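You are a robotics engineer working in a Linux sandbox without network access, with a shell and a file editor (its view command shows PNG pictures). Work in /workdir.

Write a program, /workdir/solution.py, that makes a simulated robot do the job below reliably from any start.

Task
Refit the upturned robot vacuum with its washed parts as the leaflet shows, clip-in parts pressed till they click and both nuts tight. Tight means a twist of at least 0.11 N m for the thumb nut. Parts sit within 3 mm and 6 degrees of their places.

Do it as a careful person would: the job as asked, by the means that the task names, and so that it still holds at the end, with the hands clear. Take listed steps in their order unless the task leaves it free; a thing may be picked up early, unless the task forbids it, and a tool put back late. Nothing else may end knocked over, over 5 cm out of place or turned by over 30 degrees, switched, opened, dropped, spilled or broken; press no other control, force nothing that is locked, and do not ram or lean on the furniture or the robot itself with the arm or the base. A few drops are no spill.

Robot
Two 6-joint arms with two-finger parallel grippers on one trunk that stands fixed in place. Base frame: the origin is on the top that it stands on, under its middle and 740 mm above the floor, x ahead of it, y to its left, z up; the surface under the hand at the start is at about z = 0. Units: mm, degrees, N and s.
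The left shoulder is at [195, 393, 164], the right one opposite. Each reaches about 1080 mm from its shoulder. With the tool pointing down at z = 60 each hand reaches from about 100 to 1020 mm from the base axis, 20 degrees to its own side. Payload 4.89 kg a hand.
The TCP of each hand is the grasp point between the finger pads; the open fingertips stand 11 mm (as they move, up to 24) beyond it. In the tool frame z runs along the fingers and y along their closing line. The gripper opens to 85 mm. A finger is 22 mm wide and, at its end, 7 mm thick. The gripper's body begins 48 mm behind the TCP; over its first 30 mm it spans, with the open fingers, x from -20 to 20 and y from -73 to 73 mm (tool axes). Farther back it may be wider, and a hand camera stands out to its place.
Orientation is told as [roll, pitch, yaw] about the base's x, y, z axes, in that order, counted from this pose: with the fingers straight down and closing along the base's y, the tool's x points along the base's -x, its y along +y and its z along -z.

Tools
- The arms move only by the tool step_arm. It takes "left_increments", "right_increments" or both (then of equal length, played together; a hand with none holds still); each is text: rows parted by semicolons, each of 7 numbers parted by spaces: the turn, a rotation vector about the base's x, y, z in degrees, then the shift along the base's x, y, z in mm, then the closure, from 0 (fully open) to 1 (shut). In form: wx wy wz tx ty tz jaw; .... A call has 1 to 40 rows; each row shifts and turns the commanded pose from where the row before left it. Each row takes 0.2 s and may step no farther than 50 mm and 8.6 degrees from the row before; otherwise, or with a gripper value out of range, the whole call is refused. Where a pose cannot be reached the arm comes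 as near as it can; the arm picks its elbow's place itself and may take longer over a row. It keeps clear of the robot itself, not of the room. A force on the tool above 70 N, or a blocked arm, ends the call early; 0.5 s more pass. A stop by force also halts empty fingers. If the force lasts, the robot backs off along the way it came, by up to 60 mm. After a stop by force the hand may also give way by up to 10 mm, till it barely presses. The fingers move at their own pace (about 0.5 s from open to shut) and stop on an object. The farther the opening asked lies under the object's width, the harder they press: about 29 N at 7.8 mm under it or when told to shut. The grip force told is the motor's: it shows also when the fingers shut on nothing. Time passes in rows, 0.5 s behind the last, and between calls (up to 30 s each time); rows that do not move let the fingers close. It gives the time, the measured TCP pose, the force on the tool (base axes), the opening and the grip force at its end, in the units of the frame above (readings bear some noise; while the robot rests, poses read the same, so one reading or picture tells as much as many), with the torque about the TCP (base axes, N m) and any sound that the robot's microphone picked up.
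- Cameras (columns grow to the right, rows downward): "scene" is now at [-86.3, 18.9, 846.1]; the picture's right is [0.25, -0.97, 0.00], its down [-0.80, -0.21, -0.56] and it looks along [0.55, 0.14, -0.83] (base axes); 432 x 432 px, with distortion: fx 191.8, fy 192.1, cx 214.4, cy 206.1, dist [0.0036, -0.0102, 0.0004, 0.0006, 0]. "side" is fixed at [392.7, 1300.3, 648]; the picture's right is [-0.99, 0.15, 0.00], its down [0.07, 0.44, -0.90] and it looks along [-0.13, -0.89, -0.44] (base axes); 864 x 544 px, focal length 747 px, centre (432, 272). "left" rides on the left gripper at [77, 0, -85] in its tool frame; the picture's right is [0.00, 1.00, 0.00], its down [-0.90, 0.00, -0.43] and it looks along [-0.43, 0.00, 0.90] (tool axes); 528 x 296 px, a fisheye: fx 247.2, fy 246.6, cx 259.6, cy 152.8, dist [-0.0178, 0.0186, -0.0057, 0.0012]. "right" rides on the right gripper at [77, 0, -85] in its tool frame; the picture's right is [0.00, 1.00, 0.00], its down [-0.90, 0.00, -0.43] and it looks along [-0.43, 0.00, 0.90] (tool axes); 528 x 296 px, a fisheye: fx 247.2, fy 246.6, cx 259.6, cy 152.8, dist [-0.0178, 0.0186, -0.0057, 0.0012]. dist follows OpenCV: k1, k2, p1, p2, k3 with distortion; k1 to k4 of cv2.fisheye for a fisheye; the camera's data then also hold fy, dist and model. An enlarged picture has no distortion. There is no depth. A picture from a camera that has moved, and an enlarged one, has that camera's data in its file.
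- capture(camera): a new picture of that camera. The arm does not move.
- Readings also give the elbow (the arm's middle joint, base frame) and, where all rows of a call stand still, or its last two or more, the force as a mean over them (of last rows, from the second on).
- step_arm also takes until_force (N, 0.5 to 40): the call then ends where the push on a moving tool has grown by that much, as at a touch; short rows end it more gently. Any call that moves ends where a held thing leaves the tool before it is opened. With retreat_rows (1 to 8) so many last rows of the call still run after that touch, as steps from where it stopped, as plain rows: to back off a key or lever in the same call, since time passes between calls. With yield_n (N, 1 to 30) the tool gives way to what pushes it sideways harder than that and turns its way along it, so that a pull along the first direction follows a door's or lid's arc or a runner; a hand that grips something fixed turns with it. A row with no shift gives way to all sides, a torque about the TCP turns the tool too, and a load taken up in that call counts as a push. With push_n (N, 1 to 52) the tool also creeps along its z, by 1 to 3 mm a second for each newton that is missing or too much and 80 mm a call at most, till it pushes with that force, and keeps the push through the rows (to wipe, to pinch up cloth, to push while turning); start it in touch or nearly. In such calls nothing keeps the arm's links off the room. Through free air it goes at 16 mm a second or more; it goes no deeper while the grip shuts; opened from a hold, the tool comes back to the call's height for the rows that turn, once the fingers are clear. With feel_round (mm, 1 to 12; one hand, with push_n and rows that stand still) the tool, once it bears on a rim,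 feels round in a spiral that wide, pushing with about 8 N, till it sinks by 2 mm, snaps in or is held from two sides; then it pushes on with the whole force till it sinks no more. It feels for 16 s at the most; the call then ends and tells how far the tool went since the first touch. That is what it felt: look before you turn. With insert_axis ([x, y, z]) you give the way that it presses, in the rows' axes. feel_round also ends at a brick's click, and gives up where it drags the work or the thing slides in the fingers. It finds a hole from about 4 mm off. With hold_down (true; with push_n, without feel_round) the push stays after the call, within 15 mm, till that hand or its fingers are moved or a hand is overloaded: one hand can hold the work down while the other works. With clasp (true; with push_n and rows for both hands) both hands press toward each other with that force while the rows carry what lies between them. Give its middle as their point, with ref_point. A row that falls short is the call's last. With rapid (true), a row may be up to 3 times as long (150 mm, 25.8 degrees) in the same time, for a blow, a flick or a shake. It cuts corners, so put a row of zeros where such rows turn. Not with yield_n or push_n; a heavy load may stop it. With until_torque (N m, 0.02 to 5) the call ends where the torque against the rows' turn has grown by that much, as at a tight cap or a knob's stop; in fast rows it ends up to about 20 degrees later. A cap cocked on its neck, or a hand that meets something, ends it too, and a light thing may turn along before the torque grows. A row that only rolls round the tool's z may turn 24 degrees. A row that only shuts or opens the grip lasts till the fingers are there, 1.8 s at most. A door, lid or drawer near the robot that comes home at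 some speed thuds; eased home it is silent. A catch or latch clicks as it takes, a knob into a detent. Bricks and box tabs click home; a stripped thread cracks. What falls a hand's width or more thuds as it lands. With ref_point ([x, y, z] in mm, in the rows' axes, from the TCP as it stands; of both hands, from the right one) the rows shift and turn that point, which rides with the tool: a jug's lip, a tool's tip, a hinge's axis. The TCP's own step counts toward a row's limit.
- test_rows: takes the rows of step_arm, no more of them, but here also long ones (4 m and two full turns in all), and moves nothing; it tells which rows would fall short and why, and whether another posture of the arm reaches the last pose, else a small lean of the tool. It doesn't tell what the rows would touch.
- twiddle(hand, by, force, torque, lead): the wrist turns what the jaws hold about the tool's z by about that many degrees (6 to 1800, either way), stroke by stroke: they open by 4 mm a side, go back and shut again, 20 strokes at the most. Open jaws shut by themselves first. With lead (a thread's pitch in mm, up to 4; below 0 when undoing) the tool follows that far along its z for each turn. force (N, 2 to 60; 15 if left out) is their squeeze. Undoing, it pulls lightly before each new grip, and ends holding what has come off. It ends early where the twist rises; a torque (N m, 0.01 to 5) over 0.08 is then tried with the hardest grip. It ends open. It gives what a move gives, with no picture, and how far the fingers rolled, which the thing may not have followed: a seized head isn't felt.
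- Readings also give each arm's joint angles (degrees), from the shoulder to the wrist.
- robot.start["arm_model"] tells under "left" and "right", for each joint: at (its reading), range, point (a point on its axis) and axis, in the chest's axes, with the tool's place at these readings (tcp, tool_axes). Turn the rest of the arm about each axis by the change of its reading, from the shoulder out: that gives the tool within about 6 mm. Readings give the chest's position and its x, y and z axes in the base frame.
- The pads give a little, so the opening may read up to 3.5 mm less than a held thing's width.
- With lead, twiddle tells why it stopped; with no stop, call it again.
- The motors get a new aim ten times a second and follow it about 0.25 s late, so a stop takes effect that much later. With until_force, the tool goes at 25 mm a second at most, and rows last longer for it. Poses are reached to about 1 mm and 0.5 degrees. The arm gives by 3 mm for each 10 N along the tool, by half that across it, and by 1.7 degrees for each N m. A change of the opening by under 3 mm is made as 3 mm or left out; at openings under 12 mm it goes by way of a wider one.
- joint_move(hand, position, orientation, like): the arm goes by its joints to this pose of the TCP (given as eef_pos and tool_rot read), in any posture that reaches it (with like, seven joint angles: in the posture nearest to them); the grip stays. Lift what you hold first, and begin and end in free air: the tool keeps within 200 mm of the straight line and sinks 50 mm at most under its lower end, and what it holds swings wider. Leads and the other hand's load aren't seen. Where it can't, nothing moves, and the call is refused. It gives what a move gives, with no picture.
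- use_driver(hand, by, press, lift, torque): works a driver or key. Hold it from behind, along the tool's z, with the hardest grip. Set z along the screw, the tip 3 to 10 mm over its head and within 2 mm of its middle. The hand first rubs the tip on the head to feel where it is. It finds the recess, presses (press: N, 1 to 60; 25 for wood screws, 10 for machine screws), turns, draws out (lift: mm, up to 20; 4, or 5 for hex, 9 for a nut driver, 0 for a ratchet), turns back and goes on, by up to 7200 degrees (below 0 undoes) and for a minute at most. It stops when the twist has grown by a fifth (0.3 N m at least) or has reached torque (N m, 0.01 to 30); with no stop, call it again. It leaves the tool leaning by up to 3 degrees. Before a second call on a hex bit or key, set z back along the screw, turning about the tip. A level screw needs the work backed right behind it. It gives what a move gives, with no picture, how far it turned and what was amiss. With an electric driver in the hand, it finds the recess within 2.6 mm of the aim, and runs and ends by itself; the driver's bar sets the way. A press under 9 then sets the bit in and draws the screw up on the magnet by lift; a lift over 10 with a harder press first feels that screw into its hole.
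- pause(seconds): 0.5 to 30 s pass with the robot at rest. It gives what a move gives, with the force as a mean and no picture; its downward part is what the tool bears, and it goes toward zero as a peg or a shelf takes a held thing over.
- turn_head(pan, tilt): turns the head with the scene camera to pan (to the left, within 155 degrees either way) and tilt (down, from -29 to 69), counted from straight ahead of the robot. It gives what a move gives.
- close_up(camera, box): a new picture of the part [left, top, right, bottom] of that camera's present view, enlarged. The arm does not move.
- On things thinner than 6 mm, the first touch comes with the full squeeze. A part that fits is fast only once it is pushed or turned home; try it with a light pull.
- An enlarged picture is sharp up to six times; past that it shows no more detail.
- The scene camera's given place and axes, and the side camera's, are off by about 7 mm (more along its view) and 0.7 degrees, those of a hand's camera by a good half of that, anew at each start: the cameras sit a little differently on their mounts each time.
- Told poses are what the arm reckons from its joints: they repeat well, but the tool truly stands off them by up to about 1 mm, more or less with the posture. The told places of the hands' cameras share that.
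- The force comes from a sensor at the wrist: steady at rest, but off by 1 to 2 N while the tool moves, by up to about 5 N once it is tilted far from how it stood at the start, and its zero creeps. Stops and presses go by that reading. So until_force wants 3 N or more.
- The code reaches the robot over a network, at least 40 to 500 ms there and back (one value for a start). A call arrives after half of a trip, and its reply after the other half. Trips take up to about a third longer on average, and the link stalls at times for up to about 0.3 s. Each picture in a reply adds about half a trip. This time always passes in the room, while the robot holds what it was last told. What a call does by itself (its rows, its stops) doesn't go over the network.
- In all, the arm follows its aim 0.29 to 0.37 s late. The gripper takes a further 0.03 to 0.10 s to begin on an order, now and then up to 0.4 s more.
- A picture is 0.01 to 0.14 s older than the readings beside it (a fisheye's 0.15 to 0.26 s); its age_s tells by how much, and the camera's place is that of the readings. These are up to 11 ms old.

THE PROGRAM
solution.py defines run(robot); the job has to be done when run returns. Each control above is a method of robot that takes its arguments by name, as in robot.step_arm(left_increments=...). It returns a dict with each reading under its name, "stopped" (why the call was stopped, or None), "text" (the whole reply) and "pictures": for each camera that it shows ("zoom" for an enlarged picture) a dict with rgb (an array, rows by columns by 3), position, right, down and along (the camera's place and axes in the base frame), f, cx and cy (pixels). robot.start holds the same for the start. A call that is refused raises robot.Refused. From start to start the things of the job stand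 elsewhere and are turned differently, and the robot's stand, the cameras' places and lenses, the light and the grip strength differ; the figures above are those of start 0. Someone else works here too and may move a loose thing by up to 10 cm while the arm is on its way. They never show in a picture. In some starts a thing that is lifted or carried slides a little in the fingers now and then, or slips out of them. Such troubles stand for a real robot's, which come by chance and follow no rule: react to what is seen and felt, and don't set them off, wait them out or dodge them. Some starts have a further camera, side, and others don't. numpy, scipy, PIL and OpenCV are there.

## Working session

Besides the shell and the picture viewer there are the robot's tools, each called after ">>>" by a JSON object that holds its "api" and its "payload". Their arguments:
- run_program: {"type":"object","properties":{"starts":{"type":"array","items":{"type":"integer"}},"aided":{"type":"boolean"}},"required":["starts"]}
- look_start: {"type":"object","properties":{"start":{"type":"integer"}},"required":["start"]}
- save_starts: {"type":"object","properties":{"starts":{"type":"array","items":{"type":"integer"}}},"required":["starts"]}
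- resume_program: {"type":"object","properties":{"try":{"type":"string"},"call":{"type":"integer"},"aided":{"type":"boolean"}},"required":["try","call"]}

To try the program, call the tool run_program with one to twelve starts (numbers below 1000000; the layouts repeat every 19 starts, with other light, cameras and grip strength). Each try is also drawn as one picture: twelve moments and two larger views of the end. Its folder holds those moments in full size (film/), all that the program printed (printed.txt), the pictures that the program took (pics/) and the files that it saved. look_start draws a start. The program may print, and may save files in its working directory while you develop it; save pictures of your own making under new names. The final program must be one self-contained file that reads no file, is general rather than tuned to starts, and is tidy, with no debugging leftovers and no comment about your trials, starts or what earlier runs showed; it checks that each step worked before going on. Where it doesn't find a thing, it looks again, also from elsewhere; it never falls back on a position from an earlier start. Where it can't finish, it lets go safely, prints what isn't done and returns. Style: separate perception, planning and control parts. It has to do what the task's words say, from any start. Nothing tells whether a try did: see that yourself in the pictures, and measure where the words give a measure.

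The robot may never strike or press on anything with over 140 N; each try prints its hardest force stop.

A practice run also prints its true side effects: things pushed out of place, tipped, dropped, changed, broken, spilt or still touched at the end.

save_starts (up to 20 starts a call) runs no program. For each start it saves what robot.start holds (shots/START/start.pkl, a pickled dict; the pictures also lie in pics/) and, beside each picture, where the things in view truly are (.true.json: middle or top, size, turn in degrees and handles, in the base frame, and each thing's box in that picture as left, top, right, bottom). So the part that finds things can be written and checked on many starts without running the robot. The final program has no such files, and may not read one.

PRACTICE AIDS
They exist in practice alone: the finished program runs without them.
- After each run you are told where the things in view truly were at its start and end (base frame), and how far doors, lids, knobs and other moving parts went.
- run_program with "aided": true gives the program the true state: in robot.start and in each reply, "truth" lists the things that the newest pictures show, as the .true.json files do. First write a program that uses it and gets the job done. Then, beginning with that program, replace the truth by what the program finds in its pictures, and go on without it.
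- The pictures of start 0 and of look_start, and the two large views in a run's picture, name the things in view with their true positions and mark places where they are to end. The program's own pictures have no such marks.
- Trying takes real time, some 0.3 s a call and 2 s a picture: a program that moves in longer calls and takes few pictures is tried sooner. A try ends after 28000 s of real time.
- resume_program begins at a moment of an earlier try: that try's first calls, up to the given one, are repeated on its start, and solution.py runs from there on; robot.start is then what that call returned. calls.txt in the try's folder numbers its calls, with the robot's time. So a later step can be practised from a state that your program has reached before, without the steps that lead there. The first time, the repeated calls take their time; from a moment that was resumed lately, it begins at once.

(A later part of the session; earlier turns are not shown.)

```bash
cd /workdir && wc -l src/*.py && cat src/10_geometry.py src/20_models.py
```

```text
  229 src/10_geometry.py
  211 src/20_models.py
  290 src/30_perception.py
  186 src/40_planning.py
  218 src/50_control.py
  199 src/55_scout.py
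  358 src/60_job.py
 1691 total
"""Refits the upturned robot vacuum with its washed parts, in the leaflet's order.

Units are mm, degrees and N. Poses are 4 x 4 matrices. The vacuum's frame stands on the table
under its middle, with x toward the castor; a part's frame is under its middle, turned as fitted.
"""
import re
from dataclasses import dataclass
from functools import cached_property
from itertools import product

import cv2
import numpy as np
from scipy.spatial.transform import Rotation

# ======================================================================================
# Geometry
# ======================================================================================

X, Y, Z = np.eye(3)


def unit(v):
    return v / np.maximum(np.linalg.norm(v, axis=-1, keepdims=True), 1e-12)


def twist(six):
    """The pose given by a shift and a rotation vector."""
    pose = np.eye(4)
    pose[:3, :3] = cv2.Rodrigues(np.radians(np.asarray(six[3:], float)))[0]
    pose[:3, 3] = six[:3]
    return pose


def shift(x=0.0, y=0.0, z=0.0):
    return twist([x, y, z, 0, 0, 0])


def spin(axis, degrees):
    return twist([0, 0, 0, *(axis * degrees)])


def invert(pose):
    return np.linalg.inv(pose)


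def carry(pose, points):
    return points @ pose[:3, :3].T + pose[:3, 3]


def difference(a, b):
    """Shift and rotation vector, in the common frame's axes, that lead from pose a to pose b."""
    turn = Rotation.from_matrix(b[:3, :3] @ a[:3, :3].T).as_rotvec(degrees=True)
    return np.r_[b[:3, 3] - a[:3, 3], turn]


def stepped(pose, six):
    """The pose shifted, and turned about its own origin, in the common frame's axes."""
    result = twist([0, 0, 0, *six[3:]]) @ pose
    result[:3, 3] = pose[:3, 3] + six[:3]
    return result


def raised(pose, height):
    return shift(z=height) @ pose


def heading(pose):
    return np.degrees(np.arctan2(pose[1, 0], pose[0, 0]))


def tilt(pose):
    return np.degrees(np.arccos(np.clip(pose[2, 2], -1, 1)))


def wrap(angle, period=360):
    return (angle + period / 2) % period - period / 2


def level(pose):
    return shift(*pose[:3, 3]) @ spin(Z, heading(pose))


class Shape:
    """Boxes, drums and balls, with points on the edges that show in a picture."""

    def __init__(self):
        self.edges, self.boxes, self.drums, self.balls, self.spots = [], [], [], [], []

    def _edge(self, points, tangent, face1, face2, rounding, weight):
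        ones = np.ones((len(points), 1))
        self.edges.append(np.hstack([points, ones * tangent, ones * face1, ones * face2,
                                     ones * rounding, ones * weight]))

    def line(self, a, b, face1, face2, rounding=0.0, weight=1.0):
        a, b = np.array(a, float), np.array(b, float)
        count = int(np.clip(np.linalg.norm(b - a) / 3, 4, 20))
        along = (np.arange(count)[:, None] + 1) / (count + 1)
        self._edge(a + along * (b - a), unit(b - a), face1, face2, rounding, weight)
        return self

    def rim(self, x, y, z, size_x, size_y):
        """The upper edge of a rectangular pocket."""
        a, b = size_x / 2, size_y / 2
        for k in (1, -1):
            self.line([x + k * a, y - b, z], [x + k * a, y + b, z], Z, -k * X)
            self.line([x - a, y + k * b, z], [x + a, y + k * b, z], Z, -k * Y)
        return self

    def circle(self, centre, axis, radius, up=1, out=1, weight=1.0):
        u = unit(np.cross(axis, [0.3, 0.5, 0.8]))
        angles = np.linspace(0, 2 * np.pi, int(np.clip(2.5 * radius, 16, 160)), endpoint=False)[:, None]
        radial = np.cos(angles) * u + np.sin(angles) * np.cross(axis, u)
        self._edge(centre + radius * radial, np.cross(axis, radial), axis * up, radial * out, 0, weight)
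        return self

    def block(self, low, high):
        """A box that hides things but has no edges of its own."""
        low, high = np.array(low, float), np.array(high, float)
        self.boxes.append((np.minimum(low, high), np.maximum(low, high)))
        return self

    def box(self, x, y, size_x, size_y, bottom, top, rounding=0.8, foot=0.4):
        centre, half = np.array([x, y, (bottom + top) / 2]), np.array([size_x, size_y, top - bottom]) / 2
        self.block(centre - half, centre + half)
        core = np.diag(half - rounding)
        for i, j, k in ((0, 1, 2), (1, 2, 0), (2, 0, 1)):
            for a, b in ((1, 1), (1, -1), (-1, 1), (-1, -1)):
                offset = a * core[j] + b * core[k]
                weight = foot if offset[2] < 0 else 1.0
                if weight:
                    self.line(centre + offset - core[i], centre + offset + core[i],
                              a * np.eye(3)[j], b * np.eye(3)[k], rounding, weight)
        return self

    def drum(self, centre, axis, radius, start, end, weights=(0.4, 1.0), side=1.0):
        centre = np.array(centre, float)
        self.drums.append((centre, axis, radius, start, end, side))
        for place, up, weight in zip((start, end), (-1, 1), weights):
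            if weight:
                self.circle(centre + place * axis, axis, radius, up, 1, weight)
        return self

    def ball(self, centre, radius):
        self.balls.append((np.array(centre, float), radius))
        return self

    def paint(self, colour, points):
        """Notes points at which the shape shows a colour."""
        self.spots.append((colour, np.array(points, float)))
        return self

    def add(self, other, offset, above, weight):
        """Joins another shape to this one; only its edges above a height are kept."""
        edges = np.vstack(other.edges)
        edges[:, :3] += offset
        edges[:, 13] *= weight
        self.edges.append(edges[edges[:, 2] > above])
        self.boxes += [(low + offset, high + offset) for low, high in other.boxes]
        self.drums += [(centre + offset, *rest, weight * side) for centre, *rest, side in other.drums]
        self.balls += [(centre + offset, radius) for centre, radius in other.balls]
        return self

    @property
    def radius(self):
        return np.linalg.norm(np.vstack(self.edges)[:, :2], axis=1).max()

    def footing(self, pose):
        """The point under the middle of the shape in this pose, level with its lowest point."""
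        points = carry(pose, np.vstack([np.vstack(self.edges)[:, :3], np.zeros(3)]))
        return np.r_[(points.min(0) + points.max(0))[:2] / 2, points[:, 2].min()]

    def resting(self, pose):
        """The pose shifted till the shape rests on the origin."""
        return shift(*-self.footing(pose)) @ pose

    def hides(self, points, eye, margin=-0.35):
        """Which points lie behind the shape, grown by the margin, as seen from the eye."""
        ray, hidden = eye - points, np.zeros(len(points), bool)
        with np.errstate(all="ignore"):
            for low, high in self.boxes:
                a, b = (low - margin - points) / ray, (high + margin - points) / ray
                enter, leave = np.minimum(a, b).max(1), np.maximum(a, b).min(1)
                hidden |= (leave > enter) & (leave > 0) & (enter < 1)
            for centre, axis, radius, start, end, _ in self.drums:
                height, rise = (points - centre) @ axis, ray @ axis
                p, d = points - centre - np.outer(height, axis), ray - np.outer(rise, axis)
                dd, pd = (d * d).sum(1), (p * d).sum(1)
                root = np.sqrt(pd ** 2 - dd * ((p * p).sum(1) - (radius + margin) ** 2))
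                a, b = (start - margin - height) / rise, (end + margin - height) / rise
                enter = np.maximum((-pd - root) / dd, np.minimum(a, b))
                leave = np.minimum((-pd + root) / dd, np.maximum(a, b))
                hidden |= (leave > enter) & (leave > 0) & (enter < 1)
            for centre, radius in self.balls:
                p = points - centre
                dd, pd = (ray * ray).sum(1), (p * ray).sum(1)
                hidden |= np.sqrt(pd ** 2 - dd * ((p * p).sum(1) - (radius + margin) ** 2)) > pd
        return hidden

    def outline(self, eye):
        """Points, tangents and weights of the edges and silhouettes seen from the eye."""
        edges = np.vstack(self.edges)
        core, tangent, face1, face2 = (edges[:, i:i + 3] for i in (0, 3, 6, 9))
        sight, corner = unit(eye - core), unit(face1 + face2)
        facing1, facing2 = (sight * face1).sum(1), (sight * face2).sum(1)
        across = unit(np.cross(tangent, sight))
        across *= np.sign((across * corner).sum(1))[:, None]
        crease = (facing1 > 0) & (facing2 > 0)
        points = [core + edges[:, 12:13] * np.where(crease[:, None], corner, across)]
        tangents = [tangent]
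        weights = [edges[:, 13] * np.where(crease, 0.6, 1.0) * (np.maximum(facing1, facing2) > 0.1)]
        for centre, axis, radius, start, end, weight in self.drums:
            toward = eye - centre - ((eye - centre) @ axis) * axis
            cosine, toward = radius / max(np.linalg.norm(toward), 1e-6), unit(toward)
            count = int(np.clip((end - start) / 2, 3, 24))
            along = np.linspace(start, end, count + 2)[1:-1, None] * axis
            for side in (1, -1) if cosine < 0.6 else ():
                radial = cosine * toward + side * np.sqrt(1 - cosine ** 2) * np.cross(axis, toward)
                points.append(centre + radius * radial + along)
                tangents.append(np.tile(axis, (count, 1)))
                weights.append(np.full(count, weight))
        for centre, radius in self.balls:
            cosine, toward = radius / np.linalg.norm(eye - centre), unit(eye - centre)
            ring = Shape().circle(centre + radius * cosine * toward, toward, radius * np.sqrt(1 - cosine ** 2))
            points.append(ring.edges[0][:, :3])
            tangents.append(ring.edges[0][:, 3:6])
            weights.append(ring.edges[0][:, 13])
        points, tangents, weights = np.vstack(points), np.vstack(tangents), np.concatenate(weights)
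        seen = (weights > 0) & ~self.hides(points, eye)
        return points[seen], tangents[seen], weights[seen]
# ======================================================================================
# The vacuum, its parts and the leaflet's order
# ======================================================================================

TRAY, TOP, LEDGE = 4.3, 66.0, 62.0      # heights of a tray's floor, the vacuum's underside and its ledges
ORIGIN = (0, 0, 0)

# Colours as logarithms against the grey of the bench: brightness, red over green, blue over green.
DARK, WHITE, PALE = (-0.9, 0.0, 0.08), (0.15, 0.07, 0.0), (0.25, 0.05, -0.05)
BLUE, NAVY, TEAL = (-0.1, -0.12, 0.4), (-0.45, -0.5, 0.42), (-0.6, -0.9, -0.05)
GREEN, YELLOW, ORANGE = (-0.4, -0.7, -0.55), (-0.35, 0.12, -1.2), (-0.35, 0.6, -0.8)
RED, SLATE, SHADED_SLATE = (-0.65, 1.2, -0.3), (-0.05, -0.1, 0.08), (-0.8, -0.13, 0.11)


def grid(xs, ys, z):
    return [(x, y, z) for x in xs for y in ys]


def wreath(radius, z, count=8):
    angles = np.linspace(0, 2 * np.pi, count, endpoint=False)
    return np.c_[radius * np.cos(angles), radius * np.sin(angles), np.full(count, z)]


def vacuum_shape():
    shape = Shape().circle(TOP * Z, Z, 151.9, weight=0.4)
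    shape.rim(-94, 0, TOP, 55.4, 115.4).rim(-94, 0, LEDGE, 45.4, 105.4)
    shape.rim(78, 0, TOP, 49.4, 85.4).rim(78, 0, LEDGE, 37.4, 71.4)
    shape.rim(0, 0, TOP, 93.4, 153.4).rim(127, 0, TOP, 11, 11)
    for k in (1, -1):
        shape.rim(21 * k, 0, LEDGE, 30.2, 129.4).rim(0, 112 * k, TOP, 77.4, 35.4)
        shape.rim(-79, 97 * k, TOP, 11, 11).rim(122.2, 35 * k, TOP + 0.3, 11.7, 18)
        shape.drum((89, 89 * k, 0), Z, 4, TOP, 91, (0.4, 0))
    return shape


def battery_shape():
    shape = Shape().box(0, 0, 36, 70, 0, 35.5).box(0, 0, 6, 28, 34.5, 48, foot=0)
    return shape.paint(BLUE, grid((-12, 12), (-28, -20, 20, 28), 35.5))


def cover_shape():
    return Shape().box(0, 0, 48, 84, 0, 16).paint(DARK, grid((-18, 0, 18), (-35, 0, 35), 16))


def roller_shape(colour):
    shape = Shape().drum((0, 0, 14.2), Y, 14.15, -58, 58, (0.7, 0.7)).drum((0, 0, 14.2), Y, 7.7, -64, 64, (0.7, 0.7))
    return shape.paint(colour, grid((-5, 5), (-46, -23, 0, 23, 46), 26))


def guard_shape():
    shape = Shape()
    for k in (1, -1):
        shape.box(42 * k, 0, 8, 152, 0, 13.5).box(0, 72 * k, 92, 8, 0, 13.5)
    return shape.paint(TEAL, grid((-42, 42), (-55, -20, 20, 55), 13.5) + grid((-25, 25), (-72, 72), 13.5))


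def drive_shape():
    shape = Shape().box(0, 0, 76, 34, 0, 27.3)
    shape.drum((0, 0, 25.2), Y, 26.3, -7, 7, (0.3, 0.3), 0.3).drum((0, 0, 25.2), Y, 16, -9.1, 9.1, (1, 1), 0)
    return shape.paint(DARK, grid((-32, 32), (-12, 0, 12), 27.3) + [(0, 0, 51)])


def cup_shape():
    shape = Shape().box(0, 0, 44, 104, 0, 36.8).rim(0, 0, 36.8, 38.4, 98.4)
    shape.box(0, 0, 38, 6, 35.4, 53.6, foot=0).paint(SLATE, grid((-12, 0, 12), (0,), 53.6))
    return shape.paint(SHADED_SLATE, grid((-10, 10), (-40, -20, 20, 40), 36.8))


def filter_shape(colour, size=(36, 44)):
    return Shape().box(0, 0, *size, 0, 48.5).paint(colour, grid((-12, 0, 12), (-19.5, 19.5), 48.5))


def lid_shape():
    return Shape().box(0, 0, 54, 114, 0, 19.5).paint(RED, grid((-22, 22), (-48, -16, 16, 48), 19.5))


def castor_shape():
    shape = Shape().drum(ORIGIN, Z, 14, 16.2, 27, (0.7, 0.7)).ball((0, 0, 29.2), 10.8)
    return shape.paint(WHITE, wreath(4, 39.6)).paint(DARK, wreath(12.7, 27))


def brush_shape():
    shape = Shape().drum(ORIGIN, Z, 13, 0, 14.5).circle(14.5 * Z, Z, 4.7, out=-1)
    for angle in (0, 120, 240):
        arm = spin(Z, angle)
        for k in (1, -1):
            shape.line(*carry(arm, np.array([[22, 2 * k, 3], [36, 4 * k, 3]])), Z, Z, weight=0.5)
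        shape.paint(DARK, carry(arm, np.array([[28, 0, 3], [33, 0, 3]])))
    return shape.paint(ORANGE, wreath(9, 14.5))


def nut_shape():
    shape = Shape().drum(ORIGIN, Z, 12.55, 0, 12, (0.7, 1)).circle(12 * Z, Z, 4.4, out=-1, weight=0.7)
    return shape.paint(DARK, np.vstack([wreath(8, 12), wreath(1, 12, 3)]))


def disc_shape():
    shape = Shape().drum(ORIGIN, Z, 26, 17.25, 25.25, (0.7, 1)).drum(ORIGIN, Z, 9, 25.25, 31.7, (0.3, 0.3), 0.3)
    return shape.paint(WHITE, wreath(20, 25.25))


def pad_shape():
    shape = Shape().drum(ORIGIN, Z, 27, 4, 8.5, (1, 1)).drum(ORIGIN, Z, 24, 0, 11.6, (0, 0.3), 0)
    return shape.circle(11.6 * Z, Z, 9.8, out=-1).paint(NAVY, wreath(18, 12))


def hand_shape(opening):
    """The fingers, in the tool's frame."""
    shape, half, tip = Shape(), opening / 2, fingertip(opening)
    for k in (1, -1):
        shape.block((-11, k * half, tip - 38), (11, k * (half + 7), tip))
        shape.block((-11, k * (half + 5), tip - 38), (11, k * (half + 14), tip - 9))
        shape.block((-14, k * (half + 5), -50), (14, k * (half + 26), tip - 30))
        shape.block((-20, 0, -80), (20, k * 73, tip - 52))
    return shape


def fingertip(opening):
    """How far the fingertips stand beyond the TCP."""
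    return np.interp(opening, (0, 10, 25, 40, 55, 70, 85), (24.1, 24.3, 23.8, 22.7, 20.1, 16.5, 11.0))


@dataclass(frozen=True)
class Touch:
    """Where the fingertips go on a part."""
    tip: tuple          # in the part's frame
    turn: float         # of the closing line, from the part's y
    width: float        # between the pads


@dataclass(frozen=True, eq=False)
class Kind:
    name: str
    shape: Shape
    period: float           # the turn that brings the part onto itself; 0 if it is round
    grip: Touch
    push: Touch             # to press it home after letting go
    guided: float           # within this height over its seat the part is in its guide
    entry: float = TOP      # height of its foot when it meets its guide
    floor: float = TOP      # the fingertips stay above this
    clips: bool = False
    soft: bool = False
    leans: tuple = (0, 15, 30)
    turns: tuple = (0, 90, -90)     # of a round part's grip at its seat
    clamps: tuple = ()              # grips on it once it has fallen over
    slant: float = 0                # the tool may lean this far at the seat of a part that cannot be stood up

    def squeezed(self, touch, width):
        """Its shape between pads that stand this far apart."""
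        return filter_shape(YELLOW, (width, 44) if touch.turn else (36, width)) if self.soft else self.shape

    @property
    def falls(self):
        """Turns by which it may lean on something or lie on its side."""
        most = dict.fromkeys((0, 90) if self.period else (0,), 30) | {touch.turn: 180 for touch in self.clamps}
        return [spin(X if turn else Y, angle) for turn in most for angle in range(15, most[turn] + 1, 15)]


BATTERY = Kind("battery pack", battery_shape(), 180, Touch((0, 0, 37), 90, 6), Touch((0, 0, 35.5), 90, 14),
               guided=28, floor=55, clamps=(Touch((0, 0, 20), 0, 70),))
COVER = Kind("battery cover", cover_shape(), 180, Touch((0, 0, 5), 90, 48), Touch((0, 0, 16), 0, 20),
             guided=4.5, clips=True)
GREEN_ROLLER, ORANGE_ROLLER = (
    Kind(name, roller_shape(colour), 180, Touch((0, 0, 9), 90, 28), Touch((0, 0, 28.3), 0, 30),
         guided=6.4, entry=LEDGE, floor=LEDGE)
    for name, colour in (("green roller", GREEN), ("orange roller", ORANGE)))
GUARD = Kind("roller guard", guard_shape(), 180, Touch((0, 72, 4), 0, 8), Touch((0, 0, 13.5), 90, 77),
             guided=2.5, clips=True)
DRIVE = Kind("drive module", drive_shape(), 180, Touch((0, 0, 28.8), 0, 18), Touch((0, 0, 27.3), 0, 22),
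             guided=22, clips=True, clamps=(Touch((0, 0, 17), 90, 76),))
CUP = Kind("dust cup", cup_shape(), 180, Touch((0, 0, 38.3), 0, 6), Touch((0, 0, 53.6), 0, 0),
           guided=28, floor=55, clamps=(Touch((0, 0, 51), 0, 6),))
PLEATED, FOAM = (
    Kind(name, filter_shape(colour), 180, Touch((0, 0, 29), 90, 36), Touch((0, 0, 48.5), 0, 8),
         guided=24, entry=77.5, soft=soft, clamps=(Touch((0, 0, 26), 90, 36), Touch((0, 0, 26), 0, 44)))
    for name, colour, soft in (("pleated filter", PALE, False), ("foam filter", YELLOW, True)))
LID = Kind("dust lid", lid_shape(), 180, Touch((0, 0, 5), 90, 54), Touch((0, 0, 19.5), 90, 32),
           guided=6, clips=True)
CASTOR = Kind("castor", castor_shape(), 0, Touch((0, 0, 18.4), 0, 28), Touch((0, 0, 40), 0, 0),
              guided=10, clips=True, leans=(0,), clamps=(Touch((0, 0, 24), 0, 28),), slant=105)
BRUSH = Kind("side brush", brush_shape(), 120, Touch((0, 0, 6.5), 0, 26), Touch((0, 0, 14.5), 0, 12),
             guided=18, entry=92, leans=(0,))
NUT = Kind("thumb nut", nut_shape(), 0, Touch((0, 0, 2.5), 0, 25), Touch((0, 0, 12), 0, 10),
           guided=10, entry=92, leans=(0,), clamps=(Touch((0, 0, 9), 0, 25),))
DISC = Kind("mop disc", disc_shape(), 0, Touch((0, 0, 26.3), 0, 18), Touch((0, 0, 25.25), 0, 24),
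            guided=10, clips=True, leans=(0,), clamps=(Touch((0, 0, 25.5), 0, 52),), slant=45)
PAD = Kind("mop pad", pad_shape(), 0, Touch((0, 0, 2), 0, 54), Touch((0, 0, 11.6), 90, 28),
           guided=3, entry=82, leans=(0,), turns=(90, -90))

LEAFLET = (     # each part with its seat in the vacuum's frame
    (BATTERY, (78, 0, 24)),
    (COVER, (78, 0, LEDGE)),
    (GREEN_ROLLER, (-21, 0, 48.5)),
    (ORANGE_ROLLER, (21, 0, 48.5)),
    (GUARD, (0, 0, LEDGE)),
    (DRIVE, (0, -112, 39.4)),
    (DRIVE, (0, 112, 39.4)),
    (CUP, (-94, 0, 24)),
    (PLEATED, (-94, -26, 27)),
    (FOAM, (-94, 26, 27)),
    (LID, (-94, 0, LEDGE)),
    (CASTOR, (127, 0, 49.6)),
    (BRUSH, (89, -89, TOP)),
    (BRUSH, (89, 89, TOP)),
    (NUT, (89, -89, 80.5)),
    (NUT, (89, 89, 80.5)),
    (DISC, (-79, -97, 48.75)),
    (DISC, (-79, 97, 48.75)),
    (PAD, (-79, -97, 74)),
    (PAD, (-79, 97, 74)),
)
```

```bash
cd /workdir && cat src/30_perception.py src/55_scout.py
```

```text
# ======================================================================================
# Perception
# ======================================================================================

DIRECTIONS = 8      # edge directions told apart in a search
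RESTING = np.array([20, 20, 0.6, 0.2, 0.2, 10])     # how far a resting thing may be from a first guess
LEANING = np.array([20, 20, 4, 6, 6, 10])           # the same for one that has fallen over
FINE = (2, 1.2, 0.8, 0.8)       # how far edges are looked for, step by step, round a good guess


def camera_pose(picture):
    pose = np.eye(4)
    u, _, vt = np.linalg.svd(np.array([picture["right"], picture["down"], picture["along"]]).T)
    pose[:3, :3], pose[:3, 3] = u @ vt, picture["position"]
    return pose


@dataclass
class Fit:
    pose: np.ndarray
    support: float      # share of the outline in view that shows as edges
    amount: float       # number of outline points that do
    colour: float = 1.0

    @property
    def quality(self):
        return self.support * np.sqrt(self.colour) * min(1.0, self.amount / 20)

    @property
    def merit(self):
        """Ranks fits of one thing that lie in different ways; the likelier ways count for more."""
        odds = np.interp(tilt(self.pose), (2, 4, 100, 130), (1.08, 1, 1, 0.9))
        return odds * self.support * (self.colour * self.amount) ** 0.2


NOTHING = Fit(np.eye(4), 0, 0)


class View:
    """An enlarged picture from a hand's camera."""

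    def __init__(self, picture, mount, distance, blockers):
        self.told = camera_pose(picture)
        self.camera = self.told @ twist(mount)
        self.focal, self.centre = picture["f"], np.array([picture["cx"], picture["cy"]]) - 0.5
        self.image = cv2.GaussianBlur(picture["rgb"].astype(np.float32), (0, 0), 0.8)
        self.size = np.array(self.image.shape[1::-1])
        self.scale = self.focal / distance
        self.blockers = list(blockers)      # shapes, with their poses, that stand before the camera
        self._likeness = {}

    @property
    def eye(self):
        return self.camera[:3, 3]

    def pixels(self, points):
        """Where points given in the camera's frame show."""
        return points[..., :2] / np.maximum(points[..., 2:], 1.0) * self.focal + self.centre

    def inside(self, pixels, margin=5):
        return ((pixels > margin) & (pixels < self.size - 1 - margin)).all(-1)

    def free(self, points):
        """Which points of the room are in the picture and not behind a blocker."""
        seen = self.inside(self.pixels(carry(invert(self.camera), points)))
        for shape, pose in self.blockers:
            back = invert(pose)
            seen &= ~shape.hides(carry(back, points), carry(back, self.eye), 1.2)
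        return seen

    def outline(self, shape, pose):
        points, tangents, weights = shape.outline(carry(invert(pose), self.eye))
        seen = self.free(carry(pose, points))
        return points[seen], tangents[seen], weights[seen]

    def normals(self, points, tangents):
        """Directions in the picture across edges that are given in the camera's frame."""
        return unit(self.pixels(points + 0.1 * tangents) - self.pixels(points))[:, ::-1] * [1, -1]

    def edges_near(self, pixels, normals, reach):
        """The likeliest edge within reach across each pixel, and its contrast."""
        steps = np.arange(-np.ceil(reach) - 1, np.ceil(reach) + 1.1, 0.5)
        across = pixels[:, None] + normals[:, None] * steps[:, None]
        profile = 0
        for along in (-3, -1.5, 0, 1.5, 3):
            at = (across + along * normals[:, None, ::-1] * [1, -1]).astype(np.float32)
            profile = profile + cv2.remap(self.image, at[..., 0], at[..., 1], cv2.INTER_LINEAR,
                                          borderMode=cv2.BORDER_REPLICATE) / 5
        slope = np.linalg.norm(profile[:, 2:] - profile[:, :-2], axis=2)
        before, here, after = slope[:, :-2], slope[:, 1:-1], slope[:, 2:]
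        contrast = here / (profile[:, 2:-2].mean(2) + 25) * ((here > before) & (here >= after))
        best = (np.sqrt(contrast) * np.exp(-0.5 * (steps[2:-2] / (0.6 * reach)) ** 2)).argmax(1)
        at = np.arange(len(best)), best
        between = 0.25 * (before[at] - after[at]) / np.minimum(before[at] - 2 * here[at] + after[at], -1e-6)
        return pixels + normals * (steps[2:-2][best] + np.clip(between, -0.5, 0.5))[:, None], contrast[at]

    @cached_property
    def ridges(self):
        """For each direction, how surely an edge runs close by."""
        light = self.image.mean(2, keepdims=True) + 25
        du, dv = (cv2.Sobel(self.image, cv2.CV_32F, a, 1 - a) / (8 * light) for a in (1, 0))
        field = cv2.GaussianBlur(np.dstack([(du * du - dv * dv).sum(2), (2 * du * dv).sum(2)]), (0, 0), 0.8)
        power = np.linalg.norm(field, axis=2) + 1e-9
        strength = power / (power + 0.03 ** 2) * (power / cv2.dilate(power, np.ones((3, 3)))) ** 4
        width = 2 * int(round(1.2 * self.scale)) + 1
        kernel = cv2.getStructuringElement(cv2.MORPH_ELLIPSE, (width, width))
        layers = []
        for angle in np.arange(DIRECTIONS) * 2 * np.pi / DIRECTIONS:
            agreement = np.maximum(field @ np.float32([np.cos(angle), np.sin(angle)]) / power, 0) ** 3
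            layers.append(cv2.GaussianBlur(cv2.dilate(strength * agreement, kernel), (0, 0), 0.6 * self.scale))
        return np.array(layers)

    @cached_property
    def tone(self):
        """Brightness, red over green and blue over green, all against the picture's grey."""
        logs = np.log(cv2.GaussianBlur(self.image, (0, 0), 1.0) + 8)
        sample = logs[::4, ::4].reshape(-1, 3)
        logs -= np.median(sample[sample.min(1) >= np.percentile(sample.min(1), 45)], axis=0)
        return np.dstack([logs.mean(2), logs[..., 0] - logs[..., 1], logs[..., 2] - logs[..., 1]])

    def likeness(self, colour):
        if colour not in self._likeness:
            leeway = 0.1 + 0.3 * np.hypot(*colour[1:])
            gap = (self.tone - colour) / (0.4, leeway, leeway)
            self._likeness[colour] = np.exp(-0.5 * (gap ** 2).sum(2))
        return self._likeness[colour]

    def sample(self, layers, which, points, offsets):
        """Values of the layers where the points show after each offset; all in the camera's frame."""
        x, y, z = (np.float32(points[:, i]) + np.float32(offsets[:, i, None]) for i in range(3))
        z = np.float32(self.focal) / np.maximum(z, 1)
        u = np.clip(x * z + np.float32(self.centre[0] + 0.5), 0, self.size[0] - 1).astype(np.int32)
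        v = np.clip(y * z + np.float32(self.centre[1] + 0.5), 0, self.size[1] - 1).astype(np.int32)
        return layers.ravel()[(which * self.size[1] + v) * self.size[0] + u]

    def colour_match(self, shape, pose, offsets=np.zeros((1, 3))):
        """How well the shape's colours show at the pose, shifted by each offset."""
        back, values = invert(self.camera), []
        for colour, spots in shape.spots:
            points = carry(pose, spots)
            if len(offsets) == 1:
                points = points[self.free(points)]
            values.append(self.sample(self.likeness(colour), 0, carry(back, points), offsets @ back[:3, :3].T))
        values = np.hstack(values + [np.full((len(offsets), 1), 0.8)])
        return values.mean(1)

    def match(self, shape, pose, offsets, masked=False):
        """How well the shape shows at the pose, shifted by each offset."""
        points, tangents, weights = (self.outline(shape, pose) if masked
                                     else shape.outline(carry(invert(pose), self.eye)))
        if len(points) < 8:
            return np.zeros(len(offsets))
        some = np.linspace(0, len(points) - 1, min(len(points), 80)).astype(int)
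        back = invert(self.camera)
        seen = back @ pose
        points, weights = carry(seen, points[some]), weights[some]
        normals = self.normals(points, tangents[some] @ seen[:3, :3].T)
        which = np.round(np.arctan2(normals[:, 1], normals[:, 0]) * DIRECTIONS / np.pi).astype(int) % DIRECTIONS
        edges = self.sample(self.ridges, which, points, offsets @ back[:3, :3].T) @ weights / weights.sum()
        return edges * np.sqrt(self.colour_match(shape, pose, offsets))


class Trace:
    """A shape's outline, paired with the edges found near it in one view."""

    def __init__(self, view, shape, pose, reach):
        self.view = view
        self.points, tangents, self.weights = view.outline(shape, pose)
        self.count = self.weights.sum()
        if not len(self.points):
            self.found = self.normals = np.zeros((0, 2))
            self.scale = 1.0
            return
        seen = invert(view.camera) @ pose
        points = carry(seen, self.points)
        self.scale = view.focal / np.median(points[:, 2])
        self.normals = view.normals(points, tangents @ seen[:3, :3].T)
        self.found, contrast = view.edges_near(view.pixels(points), self.normals, max(2.0, reach * self.scale))
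        self.weights = self.weights * np.clip((contrast - 0.015) / 0.03, 0, 1)

    def misfit(self, seen):
        """Distances in mm from the outline to its edges, for a pose in the camera's frame."""
        return ((self.view.pixels(carry(seen, self.points)) - self.found) * self.normals).sum(1) / self.scale

    def fit(self, pose):
        close = np.abs(self.misfit(invert(self.view.camera) @ pose)) < 0.35 + 0.6 / self.scale
        amount = (self.weights * close).sum()
        return Fit(pose, amount / max(self.count, 1e-6), amount)


def adjust(traces, seen_from, values, spreads, reach):
    """One robust least-squares step; seen_from(values) gives each trace's pose in its camera's frame."""
    def misfit(v):
        return np.concatenate([trace.misfit(pose) for trace, pose in zip(traces, seen_from(v))])

    start = misfit(values)
    slopes = np.array([(misfit(values + 1e-3 * e) - start) / 1e-3 for e in np.eye(len(values))]).T
    trust = np.concatenate([trace.weights for trace in traces]) / 0.4 ** 2
    step = np.zeros(len(values))
    for _ in range(4):
        weights = trust / (1 + ((start + slopes @ step) / max(0.15, 0.25 * reach)) ** 2)
        step = -np.linalg.solve(slopes.T @ (slopes * weights[:, None]) + np.diag(1 / spreads ** 2),
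                                slopes.T @ (weights * start) + values / spreads ** 2)
    return values + step


def refine(view, shape, guess, spreads=RESTING, frame=None, reaches=(3, 2, 1.2, 0.8), start=None):
    """Fits the shape's pose to the picture's edges. The spreads count in the axes of the frame."""
    frame = shift(*guess[:3, 3]) if frame is None else frame
    rest, back = invert(frame) @ guess, invert(view.camera)
    values = np.zeros(6) if start is None else difference(np.eye(4), invert(frame) @ start @ invert(rest))
    for reach in reaches:
        trace = Trace(view, shape, frame @ twist(values) @ rest, reach)
        values = adjust([trace], lambda v: [back @ frame @ twist(v) @ rest], values, spreads, reach)
    fit = trace.fit(frame @ twist(values) @ rest)
    fit.colour = view.colour_match(shape, fit.pose)[0]
    return fit


def peaks(found, count, apart, pose_of=lambda item: item):
    """The best of the scored items, no two closer than the given distance."""
    best = []
    for _, item in sorted(found, key=lambda pair: -pair[0]):
        if all(np.linalg.norm(pose_of(item)[:3, 3] - pose_of(other)[:3, 3]) > apart for other in best):
            best.append(item)
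            if len(best) == count:
                break
    return best


def search(view, shape, period, centre, span, count=5, yaw=0.0, fallen=None):
    """Fits of a shape that rests on the level of the centre, within the span round it; best first.

    It stands upright, unless the turn by which it has fallen over is given.
    """
    pitch, tile = 2.5, 80
    rest, spreads = (np.eye(4), RESTING) if fallen is None else (shape.resting(fallen), LEANING)
    steps = np.arange(-tile / 2, tile / 2, pitch)
    offsets = np.array(grid(steps, steps, 0))
    turns = yaw + np.linspace(0, period, int(np.radians(period) * shape.radius / 3.5) + 1, endpoint=False)
    tiles = np.arange(-np.ceil(span / tile - 0.5), np.ceil(span / tile - 0.5) + 1) * tile
    found = []
    for middle in centre + np.array(grid(tiles, tiles, 0)):
        pixels = view.pixels(carry(invert(view.camera), middle + offsets))
        some = offsets[view.inside(pixels) & (np.abs(middle + offsets - centre).max(1) <= span)]
        for turn in turns if len(some) > 1 else ():
            pose = shift(*middle) @ spin(Z, turn) @ rest
            scores = view.match(shape, pose, some)
            found += [(scores[i], shift(*some[i]) @ pose) for i in np.argsort(-scores)[:3 if period else 60]]
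    fits = [refine(view, shape, pose, spreads) for pose in peaks(found, 12, 6)]
    return peaks([(fit.quality, fit) for fit in fits], count, 18, lambda fit: fit.pose)


def calibrate(views, poses, shape):
    """A camera's error on its mount, from views of the vacuum and its pose in each of them."""
    told, vacuum = [view.told for view in views], raised(level(poses[0]), -poses[0][2, 3])
    spreads = np.r_[[5, 5, 5, 0.6, 0.6, 0.6], [20, 20, 0.5, 0.05, 0.05, 5],
                    np.tile([0.4, 0.4, 0.4, 0.08, 0.08, 0.08], len(views))]

    def seen_from(v):
        return [invert(stepped(camera @ twist(v[:6]), v[12 + 6 * i:18 + 6 * i])) @ stepped(vacuum, v[6:12])
                for i, camera in enumerate(told)]

    traces = [Trace(view, shape, pose, 0.8) for view, pose in zip(views, poses)]
    values = np.zeros(len(spreads))
    for reach in (40, 10, 3, 1, 0.6, 0.6):
        values = adjust(traces, seen_from, values, spreads, reach)
    strays = np.abs(values[12:]).reshape(-1, 6)[:, :3].max()
    return values[:6], level(stepped(vacuum, values[6:12])), strays


def fit_slid(view, shape, expected, pinch):
    """Fits a part that may have slid down between the pads; pinch is the tool's frame at the fingertips."""
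    fits = [refine(view, shape, raised(expected, -slide), np.array([0.3, 0.5, leeway, 0.3, 0.3, 0.5]), pinch, FINE[1:])
            for slide, leeway in [(0, 0.3)] + [(slide, 1.2) for slide in np.arange(3, 16, 1.5)]]
    best = max(fits, key=lambda fit: fit.support)
    return best if best.support > fits[0].support + 0.07 else fits[0]


def fit_swung(view, shape, expected, pinch):
    """Fits a part that has slid and swung. Of two poses that look alike, the nearer one is taken."""
    offsets = np.array([(x, 0, z) for x in np.arange(-14, 15, 1.5) for z in np.arange(-4, 20, 1.5)]) @ pinch[:3, :3].T
    found = []
    for turn in range(-60, 61, 3):
        pose = pinch @ spin(Y, turn) @ invert(pinch) @ expected
        scores = view.match(shape, pose, offsets, masked=True)
        found.append((scores.max(), shift(*offsets[scores.argmax()]) @ pose))
    fits = [refine(view, shape, expected, np.array([8, 0.6, 8, 0.8, 15, 0.8]), pinch, FINE, start)
            for start in [expected] + peaks(found, 6, 1.0)]
    return max(fits, key=lambda fit: fit.support - 0.003 * np.abs(difference(expected, fit.pose)).max())
# ======================================================================================
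# Looking round: where to take pictures, and what they have shown so far
# ======================================================================================

MIDDLE = np.array([340, 70, 0])     # of the bench before the robot
ZONES = {"left": np.array([350, 380, TRAY]), "right": np.array([350, -250, TRAY])}      # either side of it
OUTLOOKS = ((55 * X, 370), (-60 * X, 270), (130 * X, 270))      # over a zone: where to look, and from how far


@dataclass
class Load:
    """A part in the fingers. Its poses are given in the tool's frame."""
    kind: Kind
    touch: Touch
    shape: Shape
    gripped: np.ndarray     # as the fingers shut
    support: float          # how well it showed then
    held: np.ndarray        # when last seen
    hang: float             # how far it reaches below the TCP

    @property
    def has_shifted(self):
        return np.abs(difference(self.gripped, self.held)).max() > 2.5


class Scout:
    def __init__(self, crew):
        self.crew = crew
        self.vacuum, self.fitted = None, []
        self.overviews, self.visited = {}, []
        self.wary = False       # whether the present part may have fallen over

    @property
    def hand(self):
        return self.crew.active

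    @property
    def body(self):
        """The vacuum's shape with what has been fitted so far."""
        shape = vacuum_shape()
        for kind, seat in self.fitted:
            shape.add(kind.shape, np.array(seat), TOP + 0.5, 0.3)
        return shape

    def overlook(self, point, distance, span, postures=((0, 20), (0, 0), (90, 0), (-90, 0), (90, -15), (45, 0))):
        """A picture of the point from the first of the yaws and leans that the hand reaches."""
        for yaw, lean in postures:
            pose = self.hand.gaze(point, distance, yaw, lean)
            farther = shift(*15 * unit(pose[:3, 3] - (*FEET[self.hand.side], 0))) @ pose
            if self.hand.can_go(self.hand.route(pose) + [farther]):
                self.hand.travel(pose)
                return self.hand.look(point, span)
        return None

    # ---- the vacuum

    def find_vacuum(self):
        for distance, offset in ((330, 0 * Y), (380, 60 * Y + 6 * Z), (380, -60 * Y - 6 * Z)):
            view = self.overlook(MIDDLE + offset + TOP * Z, distance, 320)
            fits = search(view, self.body, 360, MIDDLE + offset, 160, 1) if view else []
            if fits and fits[0].support > 0.5:
                self.vacuum = raised(level(fits[0].pose), -fits[0].pose[2, 3])
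                return fits[0]
        raise Setback("the vacuum is not to be seen")

    def calibrate(self):
        """Measures how the hand's camera sits, by looking at the vacuum from all round."""
        body, views, poses = self.body, [], []
        for yaw, lean, distance in ((-80, 0, 190), (-60, 25, 240), (0, 25, 170), (60, 25, 240), (80, 0, 190)):
            view = self.overlook(carry(self.vacuum, TOP * Z), distance, 130, [(yaw, lean)])
            fits = [refine(view, body, rough.pose, np.array([20, 20, 20, 1, 1, 5]))
                    for height in (range(-12, 13, 4) if view else ())
                    for rough in search(view, body, 0, np.r_[self.vacuum[:2, 3], height], 25, 1, heading(self.vacuum))]
            fit = max(fits, key=lambda fit: fit.support, default=NOTHING)
            if fit.support > 0.65:
                views.append(view)
                poses.append(fit.pose)
        if len(views) >= 3:
            mount, vacuum, strays = calibrate(views, poses, body)
            if strays < 1.5:
                self.hand.mount, self.vacuum = mount, vacuum
                return
        self.find_vacuum()
        raise Setback(f"the {self.hand.side} camera's views of the vacuum disagree")

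    def anchor(self, seat, load=None):
        """Finds the vacuum anew in a picture of a seat below the hand."""
        view = self.hand.look(carry(self.vacuum, np.array([*seat[:2], TOP + 25])), 115)
        if load:
            view.blockers.append((load.shape, self.hand.pose @ load.held))
        fit = refine(view, self.body, self.vacuum, np.array([20, 20, 0.5, 0.05, 0.05, 5]))
        if fit.support > 0.55:
            self.vacuum = level(fit.pose)
        return fit

    # ---- loose parts

    def survey(self, side, outlook=OUTLOOKS[0]):
        point, distance = ZONES[side] + outlook[0], outlook[1]
        self.hand.opening = WIDEST
        view = self.overlook(point, distance, 0.86 * distance)
        if view is None:
            self.crew.call(side).opening = WIDEST
            view = self.overlook(point, distance, 0.86 * distance)
        if view:
            self.overviews[side] = view
            self.visited = [(kind, point) for kind, point in self.visited if np.abs(point - ZONES[side]).max() > 240]

    def is_loose(self, kind, fit):
        """Whether it lies on the vacuum unfitted, or else clear of it and of the leaflet that stands behind it."""
        place = kind.shape.footing(fit.pose)
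        x, y, z = place - self.vacuum[:3, 3]
        fitted = any(other is kind and np.linalg.norm(carry(self.vacuum, np.array(seat)) - place) < 25
                     for other, seat in self.fitted)
        return (np.hypot(x, y) > 160) == (z < 20) and (x < 180 or abs(y) > 230) and not fitted

    def remembered(self, kind):
        """The best fit of the part in the overviews that has not been visited yet."""
        fits = [fit for side, view in self.overviews.items()
                for fit in search(view, kind.shape, kind.period, ZONES[side], 200) if self.is_loose(kind, fit)
                and not any(k is kind and np.linalg.norm(point - fit.pose[:3, 3]) < 20 for k, point in self.visited)]
        return max(fits, key=lambda fit: fit.quality, default=NOTHING)

    def rough_place(self, kind):
        fit = self.remembered(kind)
        for outlook in OUTLOOKS:
            for side in ZONES:
                if fit.quality < 0.48:
                    self.survey(side, outlook)
                    fit = max(fit, self.remembered(kind), key=lambda fit: fit.quality)
        if fit.quality < 0.3:
            raise Setback(f"the {kind.name} is not to be seen")
        return fit.pose

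    def sightings(self, view, kind, centre, reach):
        """Credible fits of the part in a close view. Lying on its side, it has to show better than upright."""
        fits = [fit for fit in search(view, kind.shape, kind.period, centre, reach) if fit.support > 0.68]
        if self.wary and not any(fit.support > 0.93 for fit in fits):
            fits += [fit for fallen in kind.falls
                     for fit in search(view, kind.shape, 360, centre, reach, 3, fallen=fallen)
                     if fit.support > 0.77 and fit.amount > 28 and tilt(fit.pose) > 4
                     and kind.shape.footing(fit.pose)[2] > -1.5]
        return [fit for fit in fits if fit.quality > 0.45 and self.is_loose(kind, fit)]

    def spot(self, kind, pose):
        """Looks for the part where it is expected, then in all that the camera sees from here."""
        def merit(fit):
            lies_as_before = tilt(pose) > 4 and tilt(invert(pose) @ fit.pose) < 15
            return fit.merit * (1.1 if lies_as_before else 1)

        self.visited.append((kind, pose[:3, 3]))
        centre = kind.shape.footing(pose)
        centre[2] = TRAY if centre[2] < 20 else centre[2]
        near, fits = 40 if self.wary else 25, []
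        for span, reach in ((kind.shape.radius + near + 15, near), (220, 130)):
            if not any(fit.support > 0.85 or not self.wary for fit in fits):
                fits += self.sightings(self.hand.look(centre + 15 * Z, span), kind, centre, reach)
        return max(fits, key=merit, default=None)

    # ---- parts in the fingers

    def look_at_fingers(self, kind, pose):
        return self.hand.look(carry(pose, kind.grip.tip[2] / 2 * Z), kind.shape.radius + 18)

    def check_grip(self, kind, grasp):
        """The load, if the part shows between the shut fingers much as expected; a fallen one may be hidden."""
        hand = self.hand
        expected, shape = centred(hand.pose, grasp), kind.squeezed(grasp.touch, hand.width)
        spreads = np.array([2, 2, 0.4, 0.1, 0.1, 1]) if tilt(grasp.part) < 1 else np.full(6, 2.0)
        fit = refine(self.look_at_fingers(kind, expected), shape, expected, spreads, reaches=FINE)
        if fit.support < 0.55:
            if grasp.touch is kind.grip:
                return None
            fit = Fit(expected, 0.7, 0)
        held = invert(hand.pose) @ fit.pose
        return Load(kind, grasp.touch, shape, held, fit.support, held, hand.pose[2, 3] - shape.footing(expected)[2])

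    def check_load(self, load):
        """Compares the part in the fingers with how it looked at first, and notes where it has slid to."""
        tool, pinch = self.hand.pose, self.hand.pinch
        expected = tool @ load.gripped
        view = self.look_at_fingers(load.kind, expected)
        fit = fit_slid(view, load.shape, expected, pinch)
        if fit.support < load.support - 0.12:
            fit = max(fit, fit_swung(view, load.shape, expected, pinch),
                      key=lambda other: other.support + 0.1 * (other is fit))
        change = difference(expected, fit.pose)
        load.held = invert(tool) @ stepped(expected, change / 2 if np.abs(change).max() < 1.0 else change)
        return fit

    def check_seat(self, kind, pose):
        """Fits the part near this pose on the vacuum. A brush may have swivelled on its stud."""
        view = self.hand.look(pose[:3, 3] * [1, 1, 0] + TOP * Z, kind.shape.radius + 35)
        sunk = kind.floor - 10 if kind.floor < LEDGE else TOP + 0.5
        shape = Shape().add(kind.shape, np.zeros(3), sunk - pose[2, 3], 1.0)
        shape.spots = kind.shape.spots
        fits = [refine(view, shape, pose @ spin(Z, turn), np.array([1.5, 1.5, 0.3, 0.3, 0.3, 3]), reaches=FINE)
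                for turn in (range(-60, 60, 5) if kind is BRUSH else (0,))]
        return max(fits, key=lambda fit: fit.quality)
```

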